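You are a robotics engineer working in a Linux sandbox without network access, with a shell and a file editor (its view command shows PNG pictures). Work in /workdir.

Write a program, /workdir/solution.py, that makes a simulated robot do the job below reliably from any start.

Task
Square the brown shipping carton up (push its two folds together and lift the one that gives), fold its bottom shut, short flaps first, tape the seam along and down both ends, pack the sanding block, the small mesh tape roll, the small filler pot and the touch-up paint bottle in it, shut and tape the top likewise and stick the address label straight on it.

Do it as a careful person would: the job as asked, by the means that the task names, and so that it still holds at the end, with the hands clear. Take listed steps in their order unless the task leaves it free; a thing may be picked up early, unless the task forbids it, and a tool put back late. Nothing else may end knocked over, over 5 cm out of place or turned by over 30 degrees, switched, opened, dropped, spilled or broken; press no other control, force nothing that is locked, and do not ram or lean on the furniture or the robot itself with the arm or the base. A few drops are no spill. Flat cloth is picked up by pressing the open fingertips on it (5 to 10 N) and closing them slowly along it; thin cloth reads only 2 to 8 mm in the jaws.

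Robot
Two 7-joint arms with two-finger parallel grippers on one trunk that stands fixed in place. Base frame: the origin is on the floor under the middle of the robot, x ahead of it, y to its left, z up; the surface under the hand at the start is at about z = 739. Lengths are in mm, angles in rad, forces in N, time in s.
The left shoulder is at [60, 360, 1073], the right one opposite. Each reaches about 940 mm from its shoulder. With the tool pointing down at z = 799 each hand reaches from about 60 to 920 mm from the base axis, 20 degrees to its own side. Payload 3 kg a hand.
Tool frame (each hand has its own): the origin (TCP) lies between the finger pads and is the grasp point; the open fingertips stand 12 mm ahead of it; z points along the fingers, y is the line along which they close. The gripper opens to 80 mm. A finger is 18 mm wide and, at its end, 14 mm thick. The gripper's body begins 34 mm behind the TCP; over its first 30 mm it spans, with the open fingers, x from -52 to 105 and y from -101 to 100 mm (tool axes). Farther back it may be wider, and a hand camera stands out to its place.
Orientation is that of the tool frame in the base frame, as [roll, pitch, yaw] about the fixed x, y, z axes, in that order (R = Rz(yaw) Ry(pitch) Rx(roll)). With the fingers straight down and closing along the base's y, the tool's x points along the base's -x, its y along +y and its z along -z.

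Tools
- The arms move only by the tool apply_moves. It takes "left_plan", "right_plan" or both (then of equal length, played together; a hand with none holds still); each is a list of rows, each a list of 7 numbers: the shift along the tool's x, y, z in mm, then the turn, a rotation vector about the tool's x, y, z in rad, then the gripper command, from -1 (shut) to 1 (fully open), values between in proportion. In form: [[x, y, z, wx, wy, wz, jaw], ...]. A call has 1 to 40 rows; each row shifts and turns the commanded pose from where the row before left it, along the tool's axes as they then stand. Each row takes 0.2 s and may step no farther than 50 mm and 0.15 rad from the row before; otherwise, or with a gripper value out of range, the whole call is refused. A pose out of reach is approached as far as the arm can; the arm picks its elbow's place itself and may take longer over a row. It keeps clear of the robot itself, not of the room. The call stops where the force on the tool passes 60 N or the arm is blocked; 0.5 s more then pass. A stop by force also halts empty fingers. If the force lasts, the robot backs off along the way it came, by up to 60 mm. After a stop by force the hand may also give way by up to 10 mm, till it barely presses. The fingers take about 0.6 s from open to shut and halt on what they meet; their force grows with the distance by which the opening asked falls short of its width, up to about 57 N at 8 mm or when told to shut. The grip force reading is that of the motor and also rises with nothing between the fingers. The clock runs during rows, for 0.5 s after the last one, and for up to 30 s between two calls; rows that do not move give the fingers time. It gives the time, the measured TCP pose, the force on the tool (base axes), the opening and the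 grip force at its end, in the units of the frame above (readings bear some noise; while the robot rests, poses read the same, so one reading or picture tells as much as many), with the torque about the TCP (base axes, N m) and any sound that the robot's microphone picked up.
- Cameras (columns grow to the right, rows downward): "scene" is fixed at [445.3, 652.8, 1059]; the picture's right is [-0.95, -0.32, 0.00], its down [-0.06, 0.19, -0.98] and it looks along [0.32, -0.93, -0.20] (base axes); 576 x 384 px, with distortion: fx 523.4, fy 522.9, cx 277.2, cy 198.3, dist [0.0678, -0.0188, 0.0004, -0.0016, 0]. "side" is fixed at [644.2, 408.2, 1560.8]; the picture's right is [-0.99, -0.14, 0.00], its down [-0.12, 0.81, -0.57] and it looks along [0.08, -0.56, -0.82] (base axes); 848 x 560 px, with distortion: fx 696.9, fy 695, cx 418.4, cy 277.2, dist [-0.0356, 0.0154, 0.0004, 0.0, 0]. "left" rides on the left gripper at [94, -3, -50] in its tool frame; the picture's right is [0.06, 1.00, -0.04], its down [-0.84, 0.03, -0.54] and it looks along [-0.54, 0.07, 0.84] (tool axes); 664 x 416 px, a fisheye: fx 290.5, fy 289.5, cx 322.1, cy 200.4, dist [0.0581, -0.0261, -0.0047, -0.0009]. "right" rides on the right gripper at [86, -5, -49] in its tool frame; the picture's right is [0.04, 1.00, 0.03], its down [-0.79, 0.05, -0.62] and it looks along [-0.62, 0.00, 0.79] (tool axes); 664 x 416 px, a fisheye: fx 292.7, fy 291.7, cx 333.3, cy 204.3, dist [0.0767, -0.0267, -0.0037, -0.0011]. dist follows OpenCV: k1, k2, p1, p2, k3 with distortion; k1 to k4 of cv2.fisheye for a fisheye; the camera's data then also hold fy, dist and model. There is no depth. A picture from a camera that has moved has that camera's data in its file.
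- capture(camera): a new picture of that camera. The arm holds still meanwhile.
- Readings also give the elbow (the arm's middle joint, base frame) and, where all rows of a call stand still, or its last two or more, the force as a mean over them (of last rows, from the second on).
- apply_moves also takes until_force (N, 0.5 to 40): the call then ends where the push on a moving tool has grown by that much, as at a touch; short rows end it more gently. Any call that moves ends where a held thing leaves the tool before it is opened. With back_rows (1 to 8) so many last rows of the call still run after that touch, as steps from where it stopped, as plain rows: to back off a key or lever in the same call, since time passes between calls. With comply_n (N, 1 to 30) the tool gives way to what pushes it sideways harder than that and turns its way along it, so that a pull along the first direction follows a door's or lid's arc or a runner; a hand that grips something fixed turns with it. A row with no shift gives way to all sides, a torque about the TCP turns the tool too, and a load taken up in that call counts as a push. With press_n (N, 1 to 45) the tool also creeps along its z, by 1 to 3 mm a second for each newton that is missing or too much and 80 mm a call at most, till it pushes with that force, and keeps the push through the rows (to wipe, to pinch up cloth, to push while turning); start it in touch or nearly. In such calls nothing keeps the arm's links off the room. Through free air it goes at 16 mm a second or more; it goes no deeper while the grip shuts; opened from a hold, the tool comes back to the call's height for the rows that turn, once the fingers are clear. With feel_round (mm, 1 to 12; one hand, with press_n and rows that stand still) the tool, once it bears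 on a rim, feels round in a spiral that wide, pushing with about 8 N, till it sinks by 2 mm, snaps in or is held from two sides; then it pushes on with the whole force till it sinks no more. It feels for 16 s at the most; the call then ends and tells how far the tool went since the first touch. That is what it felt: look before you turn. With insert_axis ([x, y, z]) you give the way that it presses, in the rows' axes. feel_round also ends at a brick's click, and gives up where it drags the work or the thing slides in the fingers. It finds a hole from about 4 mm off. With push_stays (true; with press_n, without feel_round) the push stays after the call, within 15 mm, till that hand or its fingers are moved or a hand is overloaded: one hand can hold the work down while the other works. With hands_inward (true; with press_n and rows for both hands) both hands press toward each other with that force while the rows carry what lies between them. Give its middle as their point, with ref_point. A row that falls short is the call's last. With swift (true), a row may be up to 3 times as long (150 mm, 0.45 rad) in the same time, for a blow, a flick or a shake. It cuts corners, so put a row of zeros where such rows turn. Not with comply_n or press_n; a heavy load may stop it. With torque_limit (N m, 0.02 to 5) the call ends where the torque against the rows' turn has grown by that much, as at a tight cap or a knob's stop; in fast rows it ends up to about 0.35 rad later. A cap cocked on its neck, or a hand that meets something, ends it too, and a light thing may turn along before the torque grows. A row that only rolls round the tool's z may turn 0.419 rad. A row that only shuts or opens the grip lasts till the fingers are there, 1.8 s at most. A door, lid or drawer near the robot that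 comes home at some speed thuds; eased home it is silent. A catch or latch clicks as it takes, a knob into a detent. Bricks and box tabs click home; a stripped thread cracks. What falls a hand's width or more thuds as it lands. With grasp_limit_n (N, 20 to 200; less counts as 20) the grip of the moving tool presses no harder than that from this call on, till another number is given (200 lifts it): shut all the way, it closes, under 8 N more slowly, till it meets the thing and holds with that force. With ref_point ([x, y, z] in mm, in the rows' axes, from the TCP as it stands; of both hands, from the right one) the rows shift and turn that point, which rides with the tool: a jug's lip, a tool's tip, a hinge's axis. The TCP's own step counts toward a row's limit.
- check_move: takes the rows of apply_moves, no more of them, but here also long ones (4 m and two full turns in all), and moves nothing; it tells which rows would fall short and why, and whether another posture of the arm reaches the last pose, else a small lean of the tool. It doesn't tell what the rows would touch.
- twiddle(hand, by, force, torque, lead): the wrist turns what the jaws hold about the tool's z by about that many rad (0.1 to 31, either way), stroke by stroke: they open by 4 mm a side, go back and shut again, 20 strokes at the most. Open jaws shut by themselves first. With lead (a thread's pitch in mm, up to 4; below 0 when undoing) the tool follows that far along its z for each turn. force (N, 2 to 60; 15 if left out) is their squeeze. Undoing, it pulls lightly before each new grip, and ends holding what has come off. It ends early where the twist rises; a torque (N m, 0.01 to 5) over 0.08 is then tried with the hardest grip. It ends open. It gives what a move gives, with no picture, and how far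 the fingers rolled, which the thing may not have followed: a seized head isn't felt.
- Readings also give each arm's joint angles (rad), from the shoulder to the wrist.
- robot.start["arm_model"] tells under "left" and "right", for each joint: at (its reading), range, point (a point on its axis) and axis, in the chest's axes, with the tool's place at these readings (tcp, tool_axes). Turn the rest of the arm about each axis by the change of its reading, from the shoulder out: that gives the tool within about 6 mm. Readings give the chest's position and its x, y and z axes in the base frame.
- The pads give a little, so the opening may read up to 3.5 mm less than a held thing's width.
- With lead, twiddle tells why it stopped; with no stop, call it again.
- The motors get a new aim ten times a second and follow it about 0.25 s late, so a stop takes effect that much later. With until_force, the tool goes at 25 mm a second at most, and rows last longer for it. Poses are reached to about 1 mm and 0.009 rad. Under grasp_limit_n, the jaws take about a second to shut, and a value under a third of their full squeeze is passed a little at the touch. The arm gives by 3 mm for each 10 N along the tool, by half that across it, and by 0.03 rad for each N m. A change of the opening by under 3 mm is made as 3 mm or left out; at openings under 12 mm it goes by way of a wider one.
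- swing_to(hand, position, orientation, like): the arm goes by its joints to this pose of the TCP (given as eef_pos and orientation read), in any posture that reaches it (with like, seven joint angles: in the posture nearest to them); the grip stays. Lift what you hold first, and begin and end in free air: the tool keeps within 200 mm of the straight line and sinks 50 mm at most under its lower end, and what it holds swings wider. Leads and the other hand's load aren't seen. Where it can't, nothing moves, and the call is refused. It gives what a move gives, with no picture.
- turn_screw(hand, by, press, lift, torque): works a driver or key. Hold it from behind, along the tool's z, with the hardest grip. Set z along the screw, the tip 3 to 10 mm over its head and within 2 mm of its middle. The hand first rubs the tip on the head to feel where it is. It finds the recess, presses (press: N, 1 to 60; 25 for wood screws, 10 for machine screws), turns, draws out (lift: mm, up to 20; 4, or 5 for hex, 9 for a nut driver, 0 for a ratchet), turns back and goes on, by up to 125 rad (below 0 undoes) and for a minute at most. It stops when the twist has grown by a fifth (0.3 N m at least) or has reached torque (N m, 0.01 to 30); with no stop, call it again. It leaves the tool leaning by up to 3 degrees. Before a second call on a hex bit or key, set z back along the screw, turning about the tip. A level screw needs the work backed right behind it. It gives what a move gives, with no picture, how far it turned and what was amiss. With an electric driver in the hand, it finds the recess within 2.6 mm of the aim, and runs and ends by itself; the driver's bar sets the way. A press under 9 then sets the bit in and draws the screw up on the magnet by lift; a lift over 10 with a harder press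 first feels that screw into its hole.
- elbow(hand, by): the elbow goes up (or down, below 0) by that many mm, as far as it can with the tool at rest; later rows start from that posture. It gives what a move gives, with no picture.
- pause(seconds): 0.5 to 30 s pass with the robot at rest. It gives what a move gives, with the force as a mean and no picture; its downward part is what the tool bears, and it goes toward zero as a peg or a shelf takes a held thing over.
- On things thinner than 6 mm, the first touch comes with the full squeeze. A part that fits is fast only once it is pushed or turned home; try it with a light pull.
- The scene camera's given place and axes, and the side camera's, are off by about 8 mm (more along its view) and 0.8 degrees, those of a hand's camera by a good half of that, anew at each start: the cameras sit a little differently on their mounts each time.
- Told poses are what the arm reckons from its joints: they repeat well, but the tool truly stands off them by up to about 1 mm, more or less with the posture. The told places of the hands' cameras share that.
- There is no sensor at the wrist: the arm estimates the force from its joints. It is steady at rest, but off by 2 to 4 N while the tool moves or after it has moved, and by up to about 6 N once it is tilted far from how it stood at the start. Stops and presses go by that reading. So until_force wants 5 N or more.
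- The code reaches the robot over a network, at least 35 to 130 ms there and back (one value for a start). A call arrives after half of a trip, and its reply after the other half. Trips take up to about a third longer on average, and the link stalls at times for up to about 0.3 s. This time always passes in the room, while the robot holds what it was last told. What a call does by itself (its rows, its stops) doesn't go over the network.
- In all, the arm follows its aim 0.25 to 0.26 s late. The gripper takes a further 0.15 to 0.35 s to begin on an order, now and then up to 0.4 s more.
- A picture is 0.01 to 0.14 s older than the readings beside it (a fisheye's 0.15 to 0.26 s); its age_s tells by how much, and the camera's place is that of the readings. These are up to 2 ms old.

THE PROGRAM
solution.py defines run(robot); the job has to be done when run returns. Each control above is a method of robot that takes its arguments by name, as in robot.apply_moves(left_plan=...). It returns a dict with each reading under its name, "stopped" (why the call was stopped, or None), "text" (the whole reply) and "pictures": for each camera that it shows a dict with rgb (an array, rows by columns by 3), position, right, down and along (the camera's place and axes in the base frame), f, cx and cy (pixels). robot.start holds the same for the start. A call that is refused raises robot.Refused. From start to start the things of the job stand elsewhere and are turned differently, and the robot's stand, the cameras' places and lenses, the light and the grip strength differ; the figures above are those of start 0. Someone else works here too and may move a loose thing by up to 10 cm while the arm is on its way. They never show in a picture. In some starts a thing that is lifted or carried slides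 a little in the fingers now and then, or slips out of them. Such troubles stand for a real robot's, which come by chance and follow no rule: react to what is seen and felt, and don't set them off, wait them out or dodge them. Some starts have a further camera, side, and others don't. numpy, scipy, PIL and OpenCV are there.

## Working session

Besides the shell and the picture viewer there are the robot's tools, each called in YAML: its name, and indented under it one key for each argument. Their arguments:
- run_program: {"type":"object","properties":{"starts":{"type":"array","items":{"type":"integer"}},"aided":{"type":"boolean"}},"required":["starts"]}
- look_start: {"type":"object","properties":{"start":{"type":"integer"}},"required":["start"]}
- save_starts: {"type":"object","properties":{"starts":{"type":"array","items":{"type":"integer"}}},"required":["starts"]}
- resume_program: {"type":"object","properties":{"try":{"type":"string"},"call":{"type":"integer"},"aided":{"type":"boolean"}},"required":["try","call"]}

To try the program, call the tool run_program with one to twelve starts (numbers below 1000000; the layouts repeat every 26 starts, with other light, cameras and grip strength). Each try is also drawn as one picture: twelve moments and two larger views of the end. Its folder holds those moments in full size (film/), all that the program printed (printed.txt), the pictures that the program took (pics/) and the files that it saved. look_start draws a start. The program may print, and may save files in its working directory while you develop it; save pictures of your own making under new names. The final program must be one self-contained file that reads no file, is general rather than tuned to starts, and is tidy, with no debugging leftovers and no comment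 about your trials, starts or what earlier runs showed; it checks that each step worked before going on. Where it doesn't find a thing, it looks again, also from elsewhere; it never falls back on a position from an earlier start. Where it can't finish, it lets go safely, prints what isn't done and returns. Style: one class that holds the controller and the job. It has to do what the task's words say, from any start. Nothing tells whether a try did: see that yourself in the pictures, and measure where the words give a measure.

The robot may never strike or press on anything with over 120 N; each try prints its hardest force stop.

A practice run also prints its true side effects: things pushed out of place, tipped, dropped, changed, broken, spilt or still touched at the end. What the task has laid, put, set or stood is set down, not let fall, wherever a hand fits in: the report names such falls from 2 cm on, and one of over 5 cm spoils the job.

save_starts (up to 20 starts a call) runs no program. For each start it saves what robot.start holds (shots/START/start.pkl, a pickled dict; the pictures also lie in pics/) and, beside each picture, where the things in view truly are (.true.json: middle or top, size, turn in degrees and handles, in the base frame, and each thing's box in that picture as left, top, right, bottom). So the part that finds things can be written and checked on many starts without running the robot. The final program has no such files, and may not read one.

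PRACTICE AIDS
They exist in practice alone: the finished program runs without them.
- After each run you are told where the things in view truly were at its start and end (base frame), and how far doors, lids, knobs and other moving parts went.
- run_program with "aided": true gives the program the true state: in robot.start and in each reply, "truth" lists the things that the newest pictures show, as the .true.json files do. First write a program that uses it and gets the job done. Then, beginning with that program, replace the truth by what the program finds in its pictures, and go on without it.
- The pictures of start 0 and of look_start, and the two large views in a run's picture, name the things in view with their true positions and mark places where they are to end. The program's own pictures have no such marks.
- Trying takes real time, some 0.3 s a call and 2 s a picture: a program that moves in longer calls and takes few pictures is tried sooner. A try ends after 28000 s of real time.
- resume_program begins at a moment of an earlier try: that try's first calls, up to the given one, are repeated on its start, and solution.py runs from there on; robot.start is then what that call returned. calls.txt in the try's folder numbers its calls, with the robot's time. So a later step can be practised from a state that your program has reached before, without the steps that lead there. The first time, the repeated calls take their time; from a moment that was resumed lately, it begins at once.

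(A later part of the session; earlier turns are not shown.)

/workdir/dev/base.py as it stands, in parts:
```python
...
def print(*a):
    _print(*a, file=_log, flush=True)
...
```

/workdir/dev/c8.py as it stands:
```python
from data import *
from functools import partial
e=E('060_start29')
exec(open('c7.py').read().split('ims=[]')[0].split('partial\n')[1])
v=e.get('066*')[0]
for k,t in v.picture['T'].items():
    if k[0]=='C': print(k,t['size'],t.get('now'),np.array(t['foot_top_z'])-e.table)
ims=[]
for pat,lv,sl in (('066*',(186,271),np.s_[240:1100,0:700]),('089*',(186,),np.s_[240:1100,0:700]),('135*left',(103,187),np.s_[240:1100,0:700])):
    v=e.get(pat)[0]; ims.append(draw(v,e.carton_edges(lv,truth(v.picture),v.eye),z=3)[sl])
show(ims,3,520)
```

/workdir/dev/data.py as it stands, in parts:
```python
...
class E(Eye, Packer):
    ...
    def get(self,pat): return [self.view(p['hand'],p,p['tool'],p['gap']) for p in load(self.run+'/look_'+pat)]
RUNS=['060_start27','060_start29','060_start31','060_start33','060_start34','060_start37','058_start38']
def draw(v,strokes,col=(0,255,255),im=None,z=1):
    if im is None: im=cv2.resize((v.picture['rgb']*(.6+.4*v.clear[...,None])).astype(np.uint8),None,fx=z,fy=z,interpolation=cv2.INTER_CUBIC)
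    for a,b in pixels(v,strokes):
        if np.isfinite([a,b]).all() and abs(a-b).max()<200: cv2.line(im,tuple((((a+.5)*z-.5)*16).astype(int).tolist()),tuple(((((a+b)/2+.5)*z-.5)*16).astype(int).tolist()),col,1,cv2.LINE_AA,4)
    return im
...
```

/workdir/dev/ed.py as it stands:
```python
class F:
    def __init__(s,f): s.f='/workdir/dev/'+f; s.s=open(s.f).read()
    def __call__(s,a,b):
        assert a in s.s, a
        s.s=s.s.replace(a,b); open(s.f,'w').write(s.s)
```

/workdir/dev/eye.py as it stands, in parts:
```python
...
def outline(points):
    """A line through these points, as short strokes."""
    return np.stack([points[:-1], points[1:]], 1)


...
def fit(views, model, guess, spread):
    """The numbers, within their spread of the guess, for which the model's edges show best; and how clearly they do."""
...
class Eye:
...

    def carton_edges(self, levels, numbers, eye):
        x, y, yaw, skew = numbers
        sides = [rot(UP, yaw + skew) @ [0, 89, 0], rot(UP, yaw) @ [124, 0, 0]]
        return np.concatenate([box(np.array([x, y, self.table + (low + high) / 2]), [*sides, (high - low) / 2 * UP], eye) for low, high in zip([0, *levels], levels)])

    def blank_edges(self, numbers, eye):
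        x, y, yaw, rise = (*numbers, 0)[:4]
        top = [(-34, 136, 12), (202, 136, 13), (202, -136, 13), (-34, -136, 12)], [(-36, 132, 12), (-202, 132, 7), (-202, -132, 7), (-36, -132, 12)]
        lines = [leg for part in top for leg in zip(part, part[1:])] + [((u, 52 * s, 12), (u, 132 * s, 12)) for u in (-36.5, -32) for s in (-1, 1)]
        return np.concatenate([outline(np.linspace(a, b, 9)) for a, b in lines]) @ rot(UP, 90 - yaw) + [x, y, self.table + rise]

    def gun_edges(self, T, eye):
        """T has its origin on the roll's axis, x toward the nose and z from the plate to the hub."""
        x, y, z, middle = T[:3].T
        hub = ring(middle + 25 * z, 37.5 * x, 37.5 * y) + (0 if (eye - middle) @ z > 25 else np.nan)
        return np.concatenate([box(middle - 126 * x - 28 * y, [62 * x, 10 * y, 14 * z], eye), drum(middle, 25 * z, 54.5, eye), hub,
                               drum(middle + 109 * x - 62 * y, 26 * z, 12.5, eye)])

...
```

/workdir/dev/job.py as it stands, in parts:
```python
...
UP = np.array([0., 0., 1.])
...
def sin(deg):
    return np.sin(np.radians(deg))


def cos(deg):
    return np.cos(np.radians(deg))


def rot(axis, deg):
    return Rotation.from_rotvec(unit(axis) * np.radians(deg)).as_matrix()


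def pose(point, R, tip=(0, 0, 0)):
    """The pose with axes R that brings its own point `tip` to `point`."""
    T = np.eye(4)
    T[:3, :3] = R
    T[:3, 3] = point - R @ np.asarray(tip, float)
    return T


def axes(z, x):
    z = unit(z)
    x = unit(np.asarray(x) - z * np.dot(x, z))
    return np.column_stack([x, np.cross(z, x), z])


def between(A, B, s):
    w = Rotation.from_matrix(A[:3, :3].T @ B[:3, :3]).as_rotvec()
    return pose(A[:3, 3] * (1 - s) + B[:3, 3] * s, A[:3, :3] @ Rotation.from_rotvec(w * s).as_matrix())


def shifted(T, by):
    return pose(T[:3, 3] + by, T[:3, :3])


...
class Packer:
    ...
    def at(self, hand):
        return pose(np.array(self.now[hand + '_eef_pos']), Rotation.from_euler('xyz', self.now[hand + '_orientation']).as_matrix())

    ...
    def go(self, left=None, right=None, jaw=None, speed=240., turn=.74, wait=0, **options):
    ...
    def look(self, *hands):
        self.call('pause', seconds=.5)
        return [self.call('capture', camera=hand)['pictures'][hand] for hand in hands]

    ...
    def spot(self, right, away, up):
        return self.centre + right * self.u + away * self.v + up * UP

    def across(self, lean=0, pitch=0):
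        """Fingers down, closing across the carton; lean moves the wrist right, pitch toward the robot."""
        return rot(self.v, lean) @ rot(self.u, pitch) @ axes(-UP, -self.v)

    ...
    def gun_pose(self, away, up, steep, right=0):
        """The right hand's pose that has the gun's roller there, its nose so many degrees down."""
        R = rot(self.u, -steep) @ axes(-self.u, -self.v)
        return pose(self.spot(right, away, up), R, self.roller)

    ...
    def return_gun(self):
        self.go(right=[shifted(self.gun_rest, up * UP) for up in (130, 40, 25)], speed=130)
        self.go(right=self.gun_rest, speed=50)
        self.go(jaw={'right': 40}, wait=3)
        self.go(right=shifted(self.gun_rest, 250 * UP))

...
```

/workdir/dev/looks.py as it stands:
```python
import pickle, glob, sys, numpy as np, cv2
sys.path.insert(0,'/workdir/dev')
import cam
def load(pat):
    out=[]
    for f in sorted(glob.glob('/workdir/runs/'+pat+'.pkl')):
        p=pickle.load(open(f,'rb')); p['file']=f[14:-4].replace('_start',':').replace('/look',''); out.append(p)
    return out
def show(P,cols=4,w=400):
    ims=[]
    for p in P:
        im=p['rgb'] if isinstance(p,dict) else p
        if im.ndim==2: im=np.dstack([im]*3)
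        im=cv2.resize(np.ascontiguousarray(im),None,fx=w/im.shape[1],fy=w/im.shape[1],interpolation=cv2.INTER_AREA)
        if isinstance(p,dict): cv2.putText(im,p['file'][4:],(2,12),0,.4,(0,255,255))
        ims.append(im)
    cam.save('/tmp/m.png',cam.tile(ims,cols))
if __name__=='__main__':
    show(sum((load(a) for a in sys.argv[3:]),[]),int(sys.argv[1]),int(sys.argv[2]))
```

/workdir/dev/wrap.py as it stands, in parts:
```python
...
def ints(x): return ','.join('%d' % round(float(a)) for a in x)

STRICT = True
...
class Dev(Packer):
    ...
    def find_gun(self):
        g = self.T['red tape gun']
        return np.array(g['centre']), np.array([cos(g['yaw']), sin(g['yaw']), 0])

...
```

View /tmp/m.png

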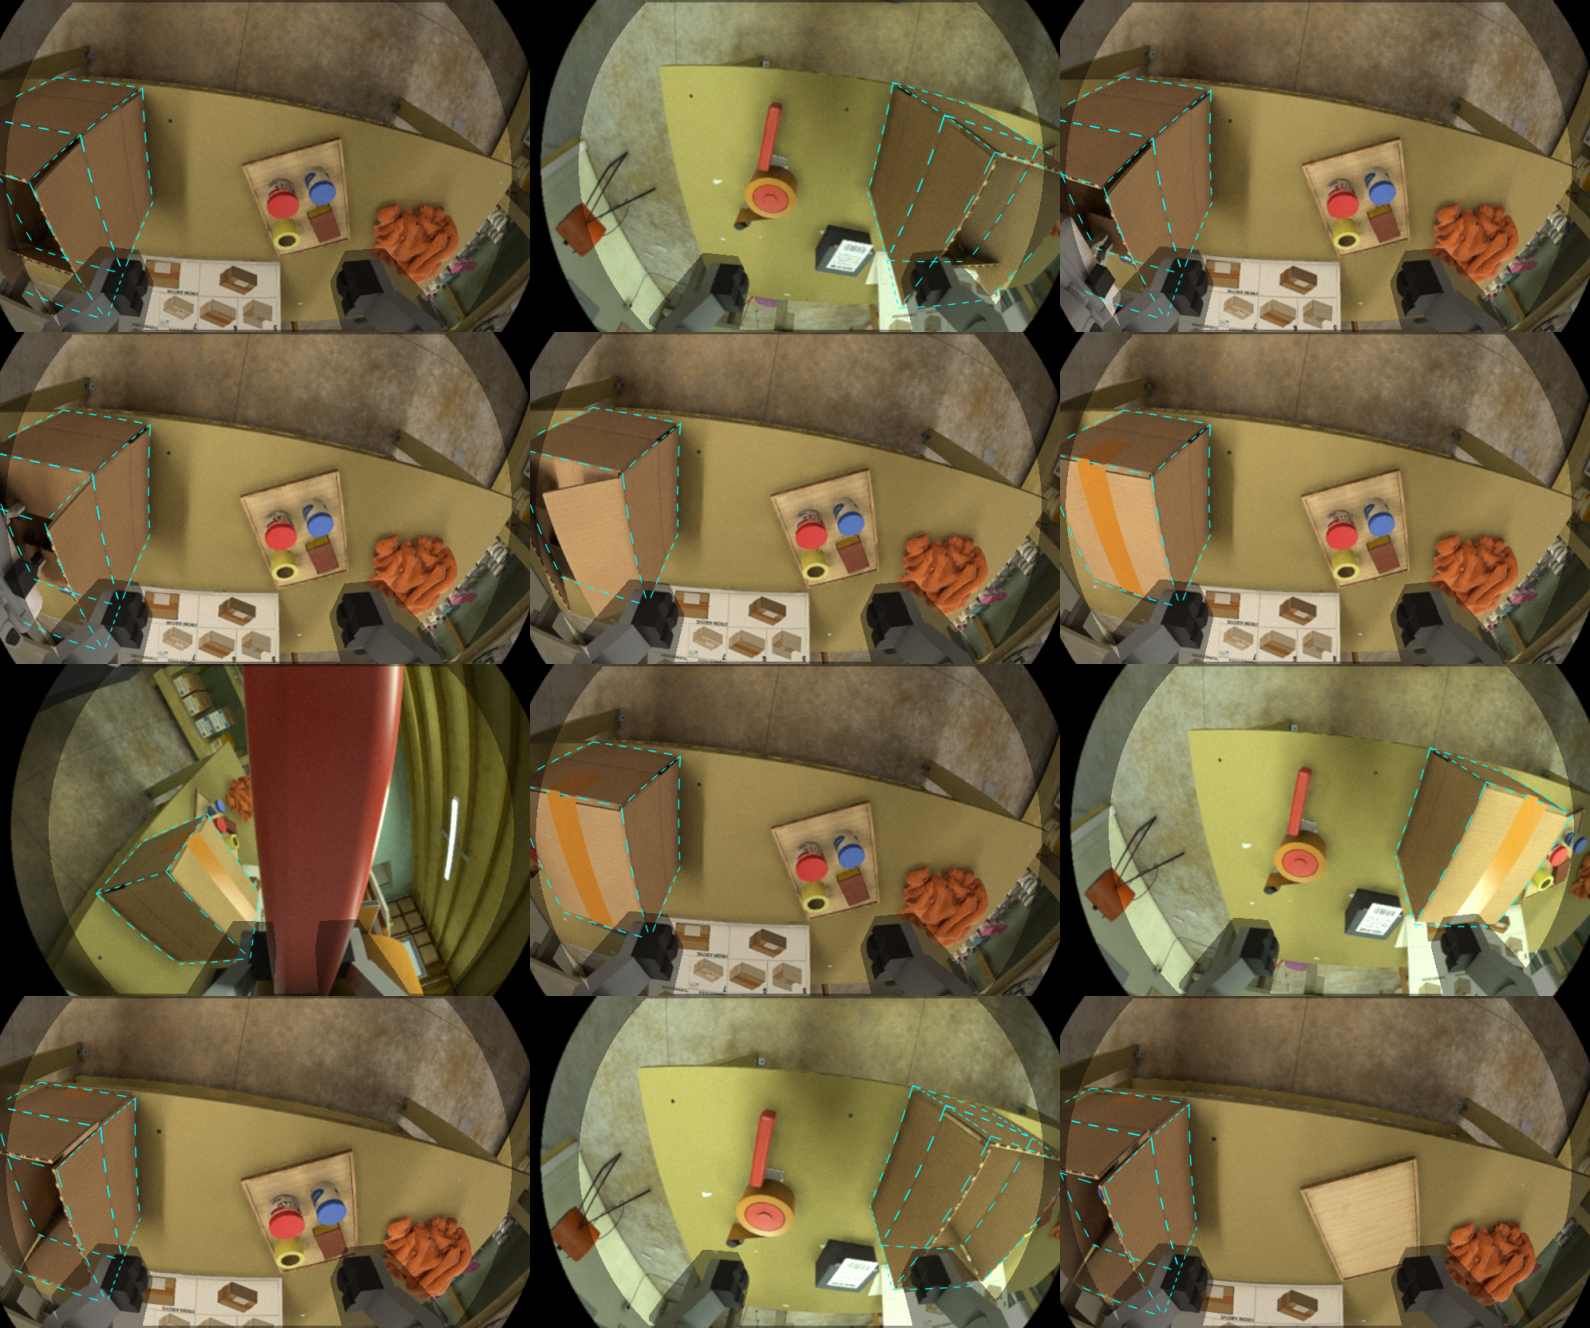

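```bash
cd /workdir/dev && sed -i "s/print(k,t\['size'\].*/print(k,t.get('size'),t.get('now'),(np.array(t['centre'])-[*truth(v.picture)[:2],e.table])@rot(UP,truth(v.picture)[2]))/" c8.py && python3 c8.py
```

```text
C [240.0, 101.0, 4.0] None [  3.5  86.8 136.5]Traceback (most recent call last):
  File "/workdir/dev/c8.py", line 7, in <module>
    if k[0]=='C': print(k,t.get('size'),t.get('now'),(np.array(t['centre'])-[*truth(v.picture)[:2],e.table])@rot(UP,truth(v.picture)[2]))
                                                               ~^^^^^^^^^^
KeyError: 'centre'
```

```bash
cd /workdir/dev && sed -i "s/if k\[0\]=='C':/if k[0]=='C' and 'centre' in t:/" c8.py && python3 c8.py
```

```text
C [240.0, 101.0, 4.0] None [  3.5  86.8 136.5]
C back wall None 92.3 [ -3.5 -86.8 136.5]
C back top flap None 2.0 [ -3.9 -84.8  42.5]
C back bottom flap None -0.1 [ -3.5 -86.8 230.5]
C right bottom flap None 92.0 [-79.3  -0.6 181.5]
C front top flap None 0.1 [ 3.3 87.7 42.5]
C left wall None 87.7 [121.3  -0.4 136.5]
C front bottom flap None -1.4 [  3.3  87.7 230.5]
C left top flap None 0.1 [121.3  -0.4  46.5]
C left bottom flap None 92.3 [ 78.2   1.4 181.5]
C right wall None 87.7 [-122.5    1.2  136.5]
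C right top flap None 0.5 [-121.5    1.3   46.5]
```

View /tmp/m.png

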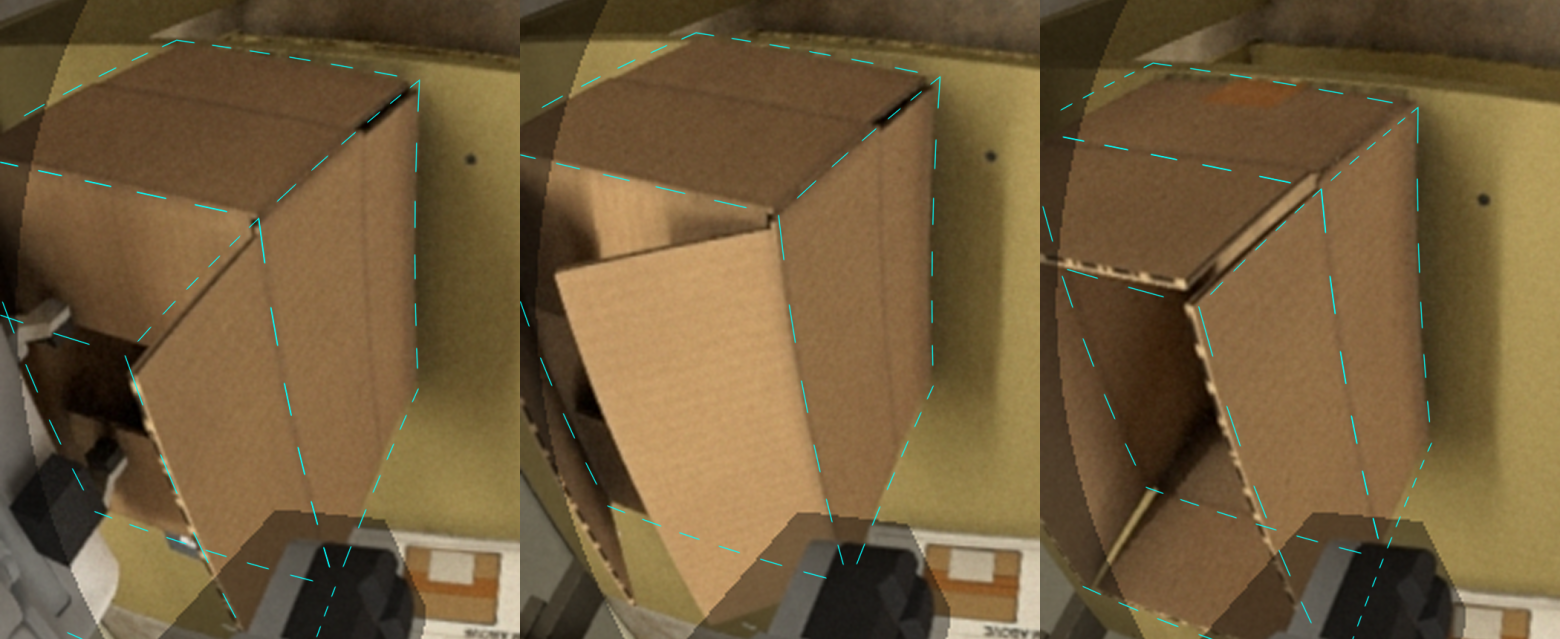

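```bash
cd /workdir/dev && python3 - <<'E'
import re
s=open('eye.py').read()
a=s.index("    def carton_edges"); b=s.index("    def blank_edges")
s=s[:a]+'''    def carton_edges(self, numbers, eye):
        """The standing carton's walls and its upper flaps: left, far, right and near, bent as in self.flaps."""
        x, y, yaw, skew = numbers
        ways = np.array([rot(UP, yaw + 90 - 90 * i + skew * (1 - i % 2))[:, 0] for i in range(4)])
        edges = []
        for i, bent in enumerate(self.flaps):
            out, half, low = (123.5, 85, 5) if i % 2 else (88.5, 120, 0)
            foot = np.array([x, y, self.table + low]) + out * ways[i] + np.outer([-half, half], ways[i - 1])
            hinge = foot + (self.rim - 1.6 * low) * UP
            lip = hinge + (85 - low) * (cos(bent) * UP - sin(bent) * ways[i])
            facing, bare = (eye - foot[0]) @ ways[i] > 0, bent < 80
            for line, seen in ((foot, facing), (hinge, bent > 20), (lip, bare), *((side, facing) for side in zip(foot, hinge)),
                               *((side, bare and (facing or bent > 20)) for side in zip(hinge, lip))):
                edges.append(outline(np.linspace(*line, 6)) + (0 if seen else np.nan))
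        return np.concatenate(edges)

'''+s[b:]
open('eye.py','w').write(s)
E
cat > c7.py <<'E'
from data import *
import time, itertools
from functools import partial
LV={'short_bottom':(186,(0,45,0,0)),'long_bottom':(186,(0,90,0,90)),'shut_bottom':(186,(48,90,48,90)),'turn_over':(188,(90,)*4),'pack':(103,(0,)*4),'short_top':(103,(0,)*4),'long_top':(103,(0,90,0,90)),'shut_top':(103,(48,90,48,90)),'label':(105,(90,)*4)}
def truth(p):
    T={k:t for k,t in p['T'].items() if t['n']>=p['n']-3}; y0=p['state']['yaw']
    yaw=y0+(T['C']['yaw']-y0+45)%90-45
    for a,b in (('C','C back wall'),('C left wall','C right wall')):
        if a in T and b in T: return np.r_[((np.array(T[a]['centre'])+T[b]['centre'])/2)[:2],yaw,(p['T']['C left wall']['now']-90)*(1 if T[a]['centre'][2]>840 else -1)]
ims=[]; rng=np.random.default_rng(1); out={}
for r in RUNS[1:]:
    e=E(r)
    for st,lv in LV.items():
        A=e.get('*_%s_*'%st); G=[]
        for v in A:
            if G and v.picture['n']==G[-1][0].picture['n']: G[-1].append(v)
            else: G.append([v])
        for j,V in enumerate(G[:2 if st=='short_bottom' else 1]):
            tr=truth(V[0].picture); e.rim,e.flaps=lv
            if j: e.flaps=(0,90,0,0)
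            b,q=fit(V,e.carton_edges,np.r_[tr[:3]+rng.uniform(-1,1,3)*[15,15,5],-3 if e.rim>150 else 2],[30,30,10,1.5]); out.setdefault(st+str(j),[]).append('%4.1f %4.1f %4.1f %4.1f q%.2f'%(*(b-tr),q))
for k,o in out.items(): print('%-13s'%k,' | '.join(o))
E
OMP_NUM_THREADS=1 python3 c7.py
```

```text
Traceback (most recent call last):
  File "/workdir/dev/c7.py", line 21, in <module>
    b,q=fit(V,e.carton_edges,np.r_[tr[:3]+rng.uniform(-1,1,3)*[15,15,5],-3 if e.rim>150 else 2],[30,30,10,1.5]); out.setdefault(st+str(j),[]).append('%4.1f %4.1f %4.1f %4.1f q%.2f'%(*(b-tr),q))
                                   ~~^^^^
TypeError: 'NoneType' object is not subscriptable
```

```bash
cd /workdir/dev && sed -i 's/^            if j: e.flaps/            if tr is None: continue\n            if j: e.flaps/' c7.py && OMP_NUM_THREADS=1 python3 c7.py
```

```text
short_bottom0  0.6  1.3 -0.7  0.8 q0.44 |  1.0  2.2  0.4  0.8 q0.64 |  1.3  2.7 -0.3  1.3 q0.46 | -0.1  1.6 -0.7  1.4 q0.42 |  2.1  0.2 -0.6  1.6 q0.55 |  1.6  0.4  0.3  0.7 q0.55
short_bottom1  0.1  0.2 -0.4 -0.2 q0.62 |  2.8 -2.6  0.6 -0.6 q0.69 |  1.7 -1.1  0.3 -0.4 q0.67 |  2.0 -2.2  0.4 -0.4 q0.76 |  0.8 -0.9 -0.0  0.2 q0.79 |  2.4 -2.4  0.5 -0.5 q0.52
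long_bottom0   0.0  0.5 -0.3  0.2 q0.72 |  1.6 -0.4 -0.1 -0.3 q0.80 |  1.4 -0.0  0.4  0.4 q0.77 |  1.1 -0.4  0.1 -0.9 q0.79 |  1.0 -0.6 -0.4 -0.0 q0.85 |  2.0 -3.6 -0.4  0.1 q0.67
shut_bottom0   2.4 -2.4  0.5 -0.6 q0.73 |  1.5 -2.5 -0.3 -0.7 q0.67 |  1.6 -2.5 -0.1 -0.2 q0.61 |  0.8 -2.2 -0.6 -0.3 q0.69 |  0.6 -0.6 -0.2  0.2 q0.77 |  4.1 -7.0  0.5 -1.2 q0.52
turn_over0    -0.2  0.2 -0.1  0.1 q0.67 |  0.3  0.4  0.4 -0.2 q0.83 |  0.9  2.3  0.5 -0.7 q0.89 | 18.5 14.1 -1.7 -0.9 q0.34 |  0.5  1.2 -0.1 -0.4 q0.71
pack0          0.8  1.5  0.8 -0.7 q0.56 |  0.9  1.2  1.4 -0.8 q0.77 |  1.7  1.4  0.9 -1.0 q0.61 |  1.7 -0.1  1.2 -0.5 q0.64
short_top0     0.2  1.2  0.9 -1.1 q0.52 |  1.0  1.2  1.5 -1.1 q0.65 |  1.1 -0.4  1.2 -0.6 q0.58
long_top0     -0.7 -0.1 -0.7  0.2 q0.67 | -0.2 -1.1 -0.3  0.6 q0.75 |  0.8 -3.4 -0.1 -0.0 q0.67
shut_top0      0.2 -0.7 -0.2 -0.4 q0.67 |  1.5 -3.6 -0.2  0.0 q0.63
label0        -0.8 -0.2  0.2 -0.8 q0.68 |  1.0  0.4 -0.4  0.4 q0.70
```

```bash
cd /workdir/dev && python3 - <<'E'
from ed import F
rep=F('eye.py')
rep('''"""The standing carton's walls and its upper flaps: left, far, right and near, bent as in self.flaps."""''','''"""The standing carton's walls, and those of its upper flaps (left, far, right, near) that aren't yet bent."""''')
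rep("""            lip = hinge + (85 - low) * (cos(bent) * UP - sin(bent) * ways[i])
            facing, bare = (eye - foot[0]) @ ways[i] > 0, bent < 80
            for line, seen in ((foot, facing), (hinge, bent > 20), (lip, bare), *((side, facing) for side in zip(foot, hinge)),
                               *((side, bare and (facing or bent > 20)) for side in zip(hinge, lip))):
                edges.append(outline(np.linspace(*line, 6)) + (0 if seen else np.nan))
""","""            top = hinge if bent else hinge + (85 - low) * UP
            facing = (eye - foot[0]) @ ways[i] > 0
            for line in (top, foot, *zip(foot, top)):
                edges.append(outline(np.linspace(*line, 8)) + (0 if facing or line is top else np.nan))
""")
E
OMP_NUM_THREADS=1 python3 c7.py | cut -c1-180; grep -h "gun " ../runs/060_start34/log.txt | cut -c1-130 | head -14;  grep -h "gun " ../runs/060_start37/log.txt | cut -c1-130 | head -20
python3 - <<'E'
from data import *
ims=[]
for r in ('060_start34','060_start37'):
    e=E(r)
    for v in e.get('*fetch_gun*')[2:]:
        T=v.picture['tool']@pose(np.array([-70.,27,0]),np.diag([-1.,1,-1]))
        ims.append(draw(v,e.gun_edges(T,v.eye)))
show(ims,2,664)
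E
```

```text
short_bottom0  1.4  0.5 -1.2  2.0 q0.49 |  0.4  1.8  0.3  0.2 q0.78 |  1.9  1.6  0.1  0.5 q0.61 |  1.8  0.6 -0.3  1.4 q0.49 |  2.5 -0.5 -0.8  1.7 q0.66 |  1.0  0.7  0.3  0.7 q0.48
short_bottom1  0.6  0.1 -0.5  0.0 q0.60 |  2.1 -2.4  0.7 -0.4 q0.62 |  2.2 -1.0  0.7 -0.7 q0.66 |  0.4 -1.8  0.5 -1.1 q0.75 |  0.9 -0.5  0.4 -0.1 q0.78 |  1.9 -3.1  0.4 -0.9 q0.43
long_bottom0   0.0  0.5 -0.3  0.2 q0.69 |  1.1 -0.7  0.2 -0.6 q0.78 |  1.7 -0.2  0.3  0.4 q0.78 |  0.6 -0.4 -0.5  0.1 q0.84 |  0.4  0.4 -0.0  0.1 q0.95 |  2.3 -3.0 -0.0 -0.0 q0.64
shut_bottom0  -0.5 -0.4  0.2 -0.3 q0.69 |  0.0 -0.9 -0.3  0.5 q0.79 |  1.1 -1.0 -0.2  0.0 q0.74 |  1.0 -1.7 -0.6  0.3 q0.85 |  0.0 -0.5 -0.5  0.6 q0.88 |  1.2 -2.5  0.1 -0.0 q0.65
turn_over0    -0.3  0.7  0.6 -1.0 q0.65 |  0.1 -0.1 -0.1  0.6 q0.84 |  1.2  1.3  0.3 -0.6 q0.89 | 18.7 14.4 -2.0 -0.9 q0.36 |  1.3 -0.3 -0.1 -0.3 q0.71
pack0          0.4  0.4  0.6 -0.6 q0.51 |  0.9  0.5  0.9 -0.5 q0.67 |  1.7  1.4  0.9 -1.0 q0.56 |  1.2 -1.0  0.7 -0.0 q0.55
short_top0    -1.6  0.7  0.5 -1.3 q0.51 |  1.0  0.9  1.2 -0.6 q0.65 |  1.1 -0.4  1.2 -0.6 q0.50
long_top0     -0.5 -0.4 -0.7  0.4 q0.64 | -0.2 -0.4  0.2  0.2 q0.77 |  0.8 -3.4 -0.1 -0.0 q0.69
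shut_top0     -0.2  0.2 -0.0 -0.3 q0.66 |  1.6 -2.4  0.1  0.0 q0.71
label0        -0.8 -0.2  0.2 -0.8 q0.69 |  1.0  0.4 -0.4  0.4 q0.73
== fetch_gun t=129
83 fetch_gun:360 L 1,-1,0 R 1,1,1 | c=3,0,136 y0 th88 gun -40,18,0 roller 440,222,29  gripr 22/47  
86 fetch_gun:362 L 1,-1,0 R 0,0,-7 | c=3,0,136 y0 th88 gun -40,18,0 roller 441,222,157  gripr 22/48  
87 fetch_gun:363 L 2,-1,1 R 1,6,-5 | c=3,0,136 y0 th88 gun -40,17,1 roller 221,120,280  gripr 22/48  
90 shut:369 L 0,1,-1 R 1,4,-6 | c=3,0,136 y0 th88 gun -40,16,1 roller 221,121,280   
93 shut:371 L 1,0,0 R 1,4,-6 | c=0,0,136 y0 th88 gun -40,17,1 roller 218,120,280   
94 shut:372 L 2,1,2 R 2,5,-6 | c=0,0,136 y0 th88 b:89,89,51,48 gun -40,17,1 roller 218,120,280   
95 shut:373 L 2,0,7 R 1,4,-5 | c=-5,0,136 y0 th88 b:89,89,70,64 t:0,1,1,0 gun -40,17,1 roller 218,120,280   
96 shut:374 L 1,-1,12 R 1,5,-5 | c=-2,0,136 y0 th88 b:90,90,90,90 gun -40,17,1 roller 219,120,281   
97 tape:380 L 1,-1,12 R 1,4,-5 | c=0,0,136 y0 th88 gun -40,17,2 roller 0,151,142   
98 tape:383 L 2,1,11 R 1,6,9 | c=0,0,136 y0 th88 gun -39,23,1 roller -1,87,206    [heard: rip]
99 tape:384 L 2,0,2 R 1,6,12 | c=0,0,136 y0 th88 gun -39,23,1 roller -1,87,206   
100 tape:385 L 2,0,1 R 2,5,-1 | c=0,0,136 y0 th88 gun -41,20,0 roller 0,-69,196    [heard: rip, rip, rip]
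101 tape:386 L 1,-1,0 R 3,5,-2 | c=0,0,136 y0 th88 gun -41,20,0 roller 0,-69,196    [heard: rip]
== fetch_gun t=138
83 fetch_gun:360 L 1,1,-1 R -1,0,-1 | c=3,-2,136 y0 th88 gun -33,17,0 roller 543,173,29  gripr 22/24  
86 fetch_gun:362 L 2,2,0 R -1,-1,-6 | c=3,-2,136 y0 th88 gun -33,17,0 roller 543,174,157  gripr 22/23  
87 fetch_gun:363 L 1,1,-1 R -2,2,-6 | c=3,-2,136 y0 th88 gun -31,18,11 roller 221,121,280  gripr 22/24  
90 shut:369 L 0,2,-2 R -3,3,-6 | c=3,-2,136 y0 th88 gun -32,17,12 roller 220,121,280   
93 shut:371 L 1,0,-1 R -3,2,-5 | c=0,0,136 y0 th88 gun -31,18,11 roller 217,122,280   
94 shut:372 L 1,1,1 R -3,2,-5 | c=-2,0,136 y0 th88 b:89,89,52,48 gun -32,18,12 roller 217,122,280   
95 shut:373 L 2,1,8 R -3,2,-5 | c=-19,-2,136 y-7 th88 b:89,89,74,59 t:0,1,1,0 gun -32,18,12 roller 217,122,280   
96 shut:374 L 0,1,12 R -3,2,-5 | c=-18,-2,136 y-7 th88 b:90,90,90,88 gun -32,18,11 roller 217,122,280   
97 tape:380 L 1,2,11 R -2,1,-5 | c=-16,-2,136 y-7 th88 gun -31,18,11 roller 0,151,141   
98 tape:383 L 0,0,11 R -2,2,1 | c=-16,-3,136 y-6 th88 gun -33,18,10 roller -1,81,198   
99 tape:384 L 3,2,3 R -2,2,-6 | c=-152,-2,136 y-41 th88 b:89,89,77,63 gun -33,17,11 roller -1,81,196 pot -327,109,32 t0 bottle -18
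100 tape:385 L 0,1,2 R -3,2,-1 | c=-151,-14,134 y-5 tilt91 th88 b:89,89,63,79 gun -37,17,3 roller -1,-69,197 pot -345,170,32 t0 bo
101 tape:386 L 0,2,1 R -3,2,-2 | c=-151,-14,134 y-5 tilt91 th88 gun -37,18,3 roller -1,-69,196   
102 tape:387 L 1,-1,14 R -3,2,-5 | c=-150,-12,134 y-5 tilt91 th88 b:90,90,86,88 gun -37,17,3 roller 0,-69,196   
103 tape:389 L 1,-1,14 R -3,2,-5 | c=-150,-12,134 y-5 tilt91 th88 gun -36,17,3 roller 0,-125,145   
104 tape:391 L 1,-1,13 R -3,1,-6 | c=-150,-12,134 y-5 tilt91 th88 gun -37,17,3 roller 0,-125,145   
105 tape:391 L 1,0,13 R -3,0,-5 | c=-150,-12,134 y-5 tilt91 th88 gun -37,17,4 roller 0,-125,145   
106 tape:391 L 1,0,13 R -3,1,-5 | c=-150,-12,134 y-5 tilt91 th88 gun -37,18,3 roller 0,-126,145   
107 tape:391 L 1,0,13 R -2,1,-6 | c=-150,-12,134 y-5 tilt91 th88 gun -37,18,3 roller 1,-126,145   
```

View /tmp/m.png

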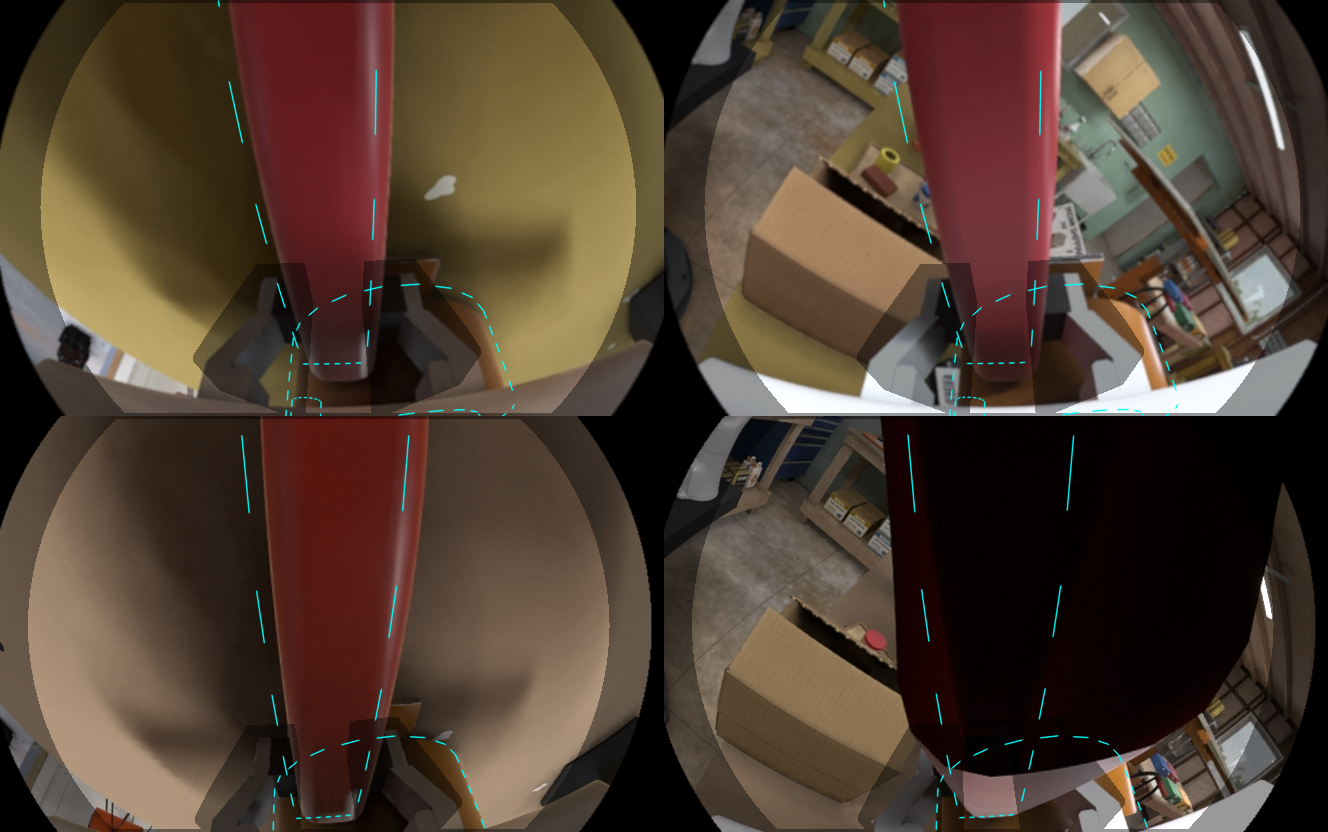

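```bash
cd /workdir/dev && python3 - <<'E'
from looks import *
for r in ('060_start34',):
  for p in load(r+'/look_0[0-8]*'):
    g=p['T']['red tape gun']; print(p['file'][-28:],g['n'],g['centre'],g['yaw'],g['size'])
E
tail -4 ../runs/060_start34/log.txt | cut -c1-330
```

```text
060:34_004_survey_left 4 [702.0, -464.0, 764.0] -39.0 [307.0, 125.0, 58.0]
060:34_004_survey_right 4 [702.0, -464.0, 764.0] -39.0 [307.0, 125.0, 58.0]
060:34_008_survey_left 8 [702.0, -464.0, 764.0] -39.0 [307.0, 125.0, 58.0]
060:34_008_survey_right 8 [702.0, -464.0, 764.0] -39.0 [307.0, 125.0, 58.0]
060:34_012_survey_left 12 [702.0, -464.0, 764.0] -39.0 [307.0, 125.0, 58.0]
060:34_012_survey_right 12 [702.0, -464.0, 764.0] -39.0 [307.0, 125.0, 58.0]
060:34_016_survey_left 16 [702.0, -464.0, 764.0] -39.0 [307.0, 125.0, 58.0]
060:34_016_survey_right 16 [702.0, -464.0, 764.0] -39.0 [307.0, 125.0, 58.0]
060:34_023_square_left 16 [702.0, -464.0, 764.0] -39.0 [307.0, 125.0, 58.0]
060:34_023_square_right 16 [702.0, -464.0, 764.0] -39.0 [307.0, 125.0, 58.0]
060:34_039_brace_left 16 [702.0, -464.0, 764.0] -39.0 [307.0, 125.0, 58.0]
060:34_046_stand_left 16 [702.0, -464.0, 764.0] -39.0 [307.0, 125.0, 58.0]
060:34_057_short_bottom_left 16 [702.0, -464.0, 764.0] -39.0 [307.0, 125.0, 58.0]
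60:34_057_short_bottom_right 16 [702.0, -464.0, 764.0] -39.0 [307.0, 125.0, 58.0]
060:34_061_short_bottom_left 16 [702.0, -464.0, 764.0] -39.0 [307.0, 125.0, 58.0]
060:34_069_long_bottom_left 16 [702.0, -464.0, 764.0] -39.0 [307.0, 125.0, 58.0]
060:34_077_fetch_gun_right 77 [708.0, -467.0, 764.0] -37.0 [307.0, 125.0, 58.0]
060:34_080_fetch_gun_right 80 [708.0, -467.0, 764.0] -37.0 [307.0, 125.0, 58.0]
060:34_085_fetch_gun_right 85 [708.0, -468.0, 764.0] -39.0 [307.0, 125.0, 58.0]
060:34_089_fetch_gun_right 89 [664.0, -345.0, 1147.0] -11.0 [307.0, 125.0, 58.0]
102 tape:387 L 1,-5,15 R 2,5,-3 | c=1,0,136 y0 th88 gun -41,20,0 roller 0,-69,196   
103 tape:389 L 1,-4,14 R 0,3,12 | c=1,0,136 y0 th88 gun -38,29,1 roller -1,-113,162  MISS right -1,1,6 0.09 q [-0.2 -0.2  0.6  2.8  2.1  1.4 -0.6]
      right joints allow a turn about the tool's z of: [2.443, -3.142] heard: rip, rip, rip   [heard: rip, rip, rip]
TROUBLE strict
```

```bash
cd /workdir
cat > dev/extra.py <<'E'

    def trial(self):
        for k in range(2):
            middle, nose = self.find_gun()
            grip = pose(middle - 33 * nose - 17 * np.cross(UP, nose), axes(-UP, -nose))
            self.gun_rest, self.roller = grip, np.array([-175., -33.5, 0])
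            self.go(right=[pose(self.spot(220, -100, 330), self.across(25)), shifted(grip, 150 * UP), shifted(grip, 70 * UP)], jaw={'right': 40})
            self.go(right=grip, speed=100)
            self.go(jaw={'right': 0}, wait=3, grasp_limit_n=200)
            self.go(right=[shifted(grip, up * UP) for up in (5, 15, 30, 130)], speed=120)
            A, B = self.aim['right'], self.gun_pose(120, 280, 45, 220)
            for s in ((.15, .3, .45, .6, .8, 1), (1,))[k]:
                self.go(right=between(A, B, s), speed=150)
            self.return_gun()
            self.go(right=shifted(grip, 200 * UP))
E
./mk.py 60:37 fetch_gun trial
```

```text
resume 060_start37 call 74
```

resume_program:
  try: "060_start37"
  call: 74
  aided: true

```text
start 37: the program ran to its end; ended at 190 s after 25 calls; force stops 0; side effects: none; picture: runs/061_start37/film.png
truly, at the start (base frame, mm): brown shipping carton middle [745.0, -183.0, 748.0], turned -131.0 degrees; sanding block middle [701.0, 80.0, 764.0], turned 71.0 degrees; brown shipping carton inside top [711.0, -154.0, 835.0], turned -131.0 degrees; small mesh tape roll middle [849.0, 84.0, 775.0], turned 29.0 degrees; small filler pot middle [739.0, 137.0, 778.0], turned -75.0 degrees; touch-up paint bottle middle [822.0, 8.0, 785.0], turned 43.0 degrees; address label middle [867.0, -390.0, 821.0], turned -104.0 degrees; brown shipping carton back bottom flap middle [563.0, -250.0, 758.0], turned to 0.0 degrees (shut 90.0, open 0.0); brown shipping carton right bottom flap middle [542.0, -279.0, 751.0], turned to -0.0 degrees (shut 90.0, open 0.0); brown shipping carton back wall middle [633.0, -311.0, 758.0], turned to 178.0 degrees (shut 90.0, open 0.0); touch-up goods board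 middle [777.0, 78.0, 752.0], turned -122.0 degrees; brown shipping carton front bottom flap middle [674.0, -121.0, 748.0], turned to 0.0 degrees (shut 90.0, open 0.0); brown shipping carton back top flap middle [704.0, -373.0, 758.0], turned to 0.0 degrees (shut 90.0, open 0.0); brown shipping carton left bottom flap middle [700.0, -97.0, 755.0], turned to 0.0 degrees (shut 90.0, open 0.0); brown shipping carton left wall middle [768.0, -157.0, 755.0], turned to 2.0 degrees (shut 90.0, open 0.0)
truly, at the end (base frame, mm): brown shipping carton middle [656.0, -50.0, 883.0], turned 171.0 degrees; sanding block middle [701.0, 80.0, 764.0], turned 71.0 degrees; brown shipping carton inside top [642.0, -135.0, 927.0], turned 171.0 degrees; small mesh tape roll middle [849.0, 84.0, 775.0], turned 29.0 degrees; small filler pot middle [739.0, 137.0, 778.0], turned -75.0 degrees; touch-up paint bottle middle [822.0, 8.0, 785.0], turned 43.0 degrees; address label middle [867.0, -390.0, 821.0], turned -104.0 degrees; brown shipping carton front bottom flap middle [650.0, -83.0, 960.0], turned to 51.6 degrees (shut 90.0, open 0.0); red tape gun middle [637.0, -576.0, 775.0], turned -32.0 degrees; brown shipping carton left bottom flap middle [717.0, -146.0, 930.0], turned to 88.9 degrees (shut 90.0, open 0.0); brown shipping carton right bottom flap middle [561.0, -124.0, 930.0], turned to 88.7 degrees (shut 90.0, open 0.0); brown shipping carton back bottom flap middle [627.0, -190.0, 964.0], turned to 44.3 degrees (shut 90.0, open 0.0); brown shipping carton left wall middle [759.0, -154.0, 883.0], turned to 87.7 degrees (shut 90.0, open 0.0); brown shipping carton right wall middle [518.0, -115.0, 883.0], turned to 87.7 degrees (shut 90.0, open 0.0); brown shipping carton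 front top flap middle [656.0, -50.0, 789.0], turned to 0.9 degrees (shut 90.0, open 0.0); brown shipping carton back wall middle [622.0, -220.0, 883.0], turned to 92.3 degrees (shut 90.0, open 0.0)
truly, parts that move: brown shipping carton back bottom flap turns from 90 (shut) to 0 (open) degrees: 0 at the start, -0.1 to 90.3 on the way, 44.3 at the end; brown shipping carton right bottom flap turns from 90 (shut) to 0 (open) degrees: -0 at the start, -0 to 93.1 on the way, 88.7 at the end; brown shipping carton back wall turns from 90 (shut) to 0 (open) degrees: 178 at the start, 89.9 to 178 on the way, 92.3 at the end; brown shipping carton front bottom flap turns from 90 (shut) to 0 (open) degrees: 0 at the start, -4.4 to 90.3 on the way, 51.6 at the end; brown shipping carton back top flap turns from 90 (shut) to 0 (open) degrees: 0 at the start, -0.4 to 3.1 on the way, 1.6 at the end; brown shipping carton left bottom flap turns from 90 (shut) to 0 (open) degrees: 0 at the start, 0 to 95.3 on the way, 88.9 at the end; brown shipping carton left wall turns from 90 (shut) to 0 (open) degrees: 2 at the start, 2 to 90.1 on the way, 87.7 at the end; brown shipping carton front top flap turns from 90 (shut) to 0 (open) degrees: 0 at the start, -0.2 to 1.1 on the way, 0.9 at the end
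```

```bash
cd /workdir && sed 's/.*\(trial:[0-9]*\|return_gun:[0-9]*\).* R \([^ ]*\) .*th88/\1 \2/' runs/061_start37/log.txt | cut -c1-90
```

```text
== trial t=138
trial:683 -1,1,-1   
trial:684 -1,-1,-1   
trial:685 -2,-1,0 gun -33,17,1 roller 543,174,29   
trial:686 -2,0,-6 gun -33,17,0 roller 542,173,157   
trial:689 -1,0,-6 gun -31,18,13 roller 512,168,170   
trial:689 -1,1,-6 gun -31,18,12 roller 475,160,180   
trial:689 -2,1,-5 gun -31,18,13 roller 430,152,193   
trial:689 -2,1,-6 gun -31,17,13 roller 379,143,209   
trial:689 -3,1,-6 gun -31,18,13 roller 302,130,238   
trial:689 -2,2,-7 gun -31,17,12 roller 219,120,280   
return_gun:400 -1,-1,-3 gun -34,17,7 roller 542,174,54   
return_gun:401 -2,-1,3 gun -34,18,4 roller 542,174,33   
return_gun:402 -2,-1,0   
return_gun:403 -2,-1,-2   
trial:691 -1,-1,-1   
trial:683 -2,1,-1   
trial:684 0,0,-1   
trial:685 0,0,-1 gun -34,17,1 roller 542,174,29   
trial:686 -1,0,-6 gun -33,18,0 roller 542,174,157   
trial:689 -4,2,-5 gun -32,17,12 roller 219,120,279   
return_gun:400 -1,-1,-2 gun -34,17,6 roller 541,174,54   
return_gun:401 -3,-2,3 gun -35,17,3 roller 540,175,32   
return_gun:402 -2,-1,0   
return_gun:403 -2,0,-1   
trial:691 -1,-1,0   
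```

```bash
cd /workdir && cat > dev/extra.py <<'E'

    def trial(self):
        global STRICT; STRICT = False
        def z():
            H = self.at('right'); return ints(H[:3, :3].T @ (self.T['red tape gun']['centre'] - H[:3, 3]))
        for name, x, dz, tilt in (('slow', -33, 0, 0), ('base', -30, 0, 0), ('base', -37, 0, 0), ('base', -33, -5, 0), ('base', -33, 4, 0), ('base', -34, 0, 15), ('rollfirst', -33, 0, 0), ('pitchfirst', -33, 0, 0), ('low', -33, 0, 0)):
            middle, nose = self.find_gun(); side = np.cross(UP, nose)
            grip = pose(middle + x * nose - 17 * side + dz * UP, rot(side, -tilt) @ axes(-UP, -nose))
            self.gun_rest, self.roller = grip, np.array([-175., -33.5, 0])
            self.go(right=[shifted(grip, 150 * UP), shifted(grip, 70 * UP)], jaw={'right': 40})
            self.go(right=grip, speed=100)
            self.go(jaw={'right': 0}, wait=3, grasp_limit_n=200)
            out = [z()]
            def turned(up, roll, pitch): return pose(grip[:3, 3] + up * UP, rot(side, pitch) @ rot(nose, roll) @ grip[:3, :3])
            if name == 'low':
                self.go(right=[turned(25, 0, 8), turned(50, 25, 14), turned(75, 50, 20), turned(95, 70, 22)], speed=80, turn=.4); out.append(z())
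                self.go(right=turned(170, 80, 25), speed=80, turn=.4); out.append(z())
            else:
                self.go(right=[shifted(grip, up * UP) for up in (5, 15, 30, 130)], speed=120); out.append(z())
            if name == 'slow':
                self.go(right=self.aim['right'], wait=15); out.append(z())
            if name == 'rollfirst':
                self.go(right=turned(150, 60, 0), turn=.4); out.append(z())
            if name == 'pitchfirst':
                self.go(right=turned(160, 0, 30), turn=.4); out.append(z())
            self.go(right=self.gun_pose(120, 280, 45, 220), **(dict(speed=50, turn=.2) if name == 'slow' else dict(speed=150))); out.append(z())
            print(name, x, dz, tilt, *out, sep='  ')
            self.return_gun()
            self.go(right=shifted(grip, 200 * UP))
            self.look('right')
E
./mk.py 60:37 fetch_gun trial
```

```text
resume 060_start37 call 74
```

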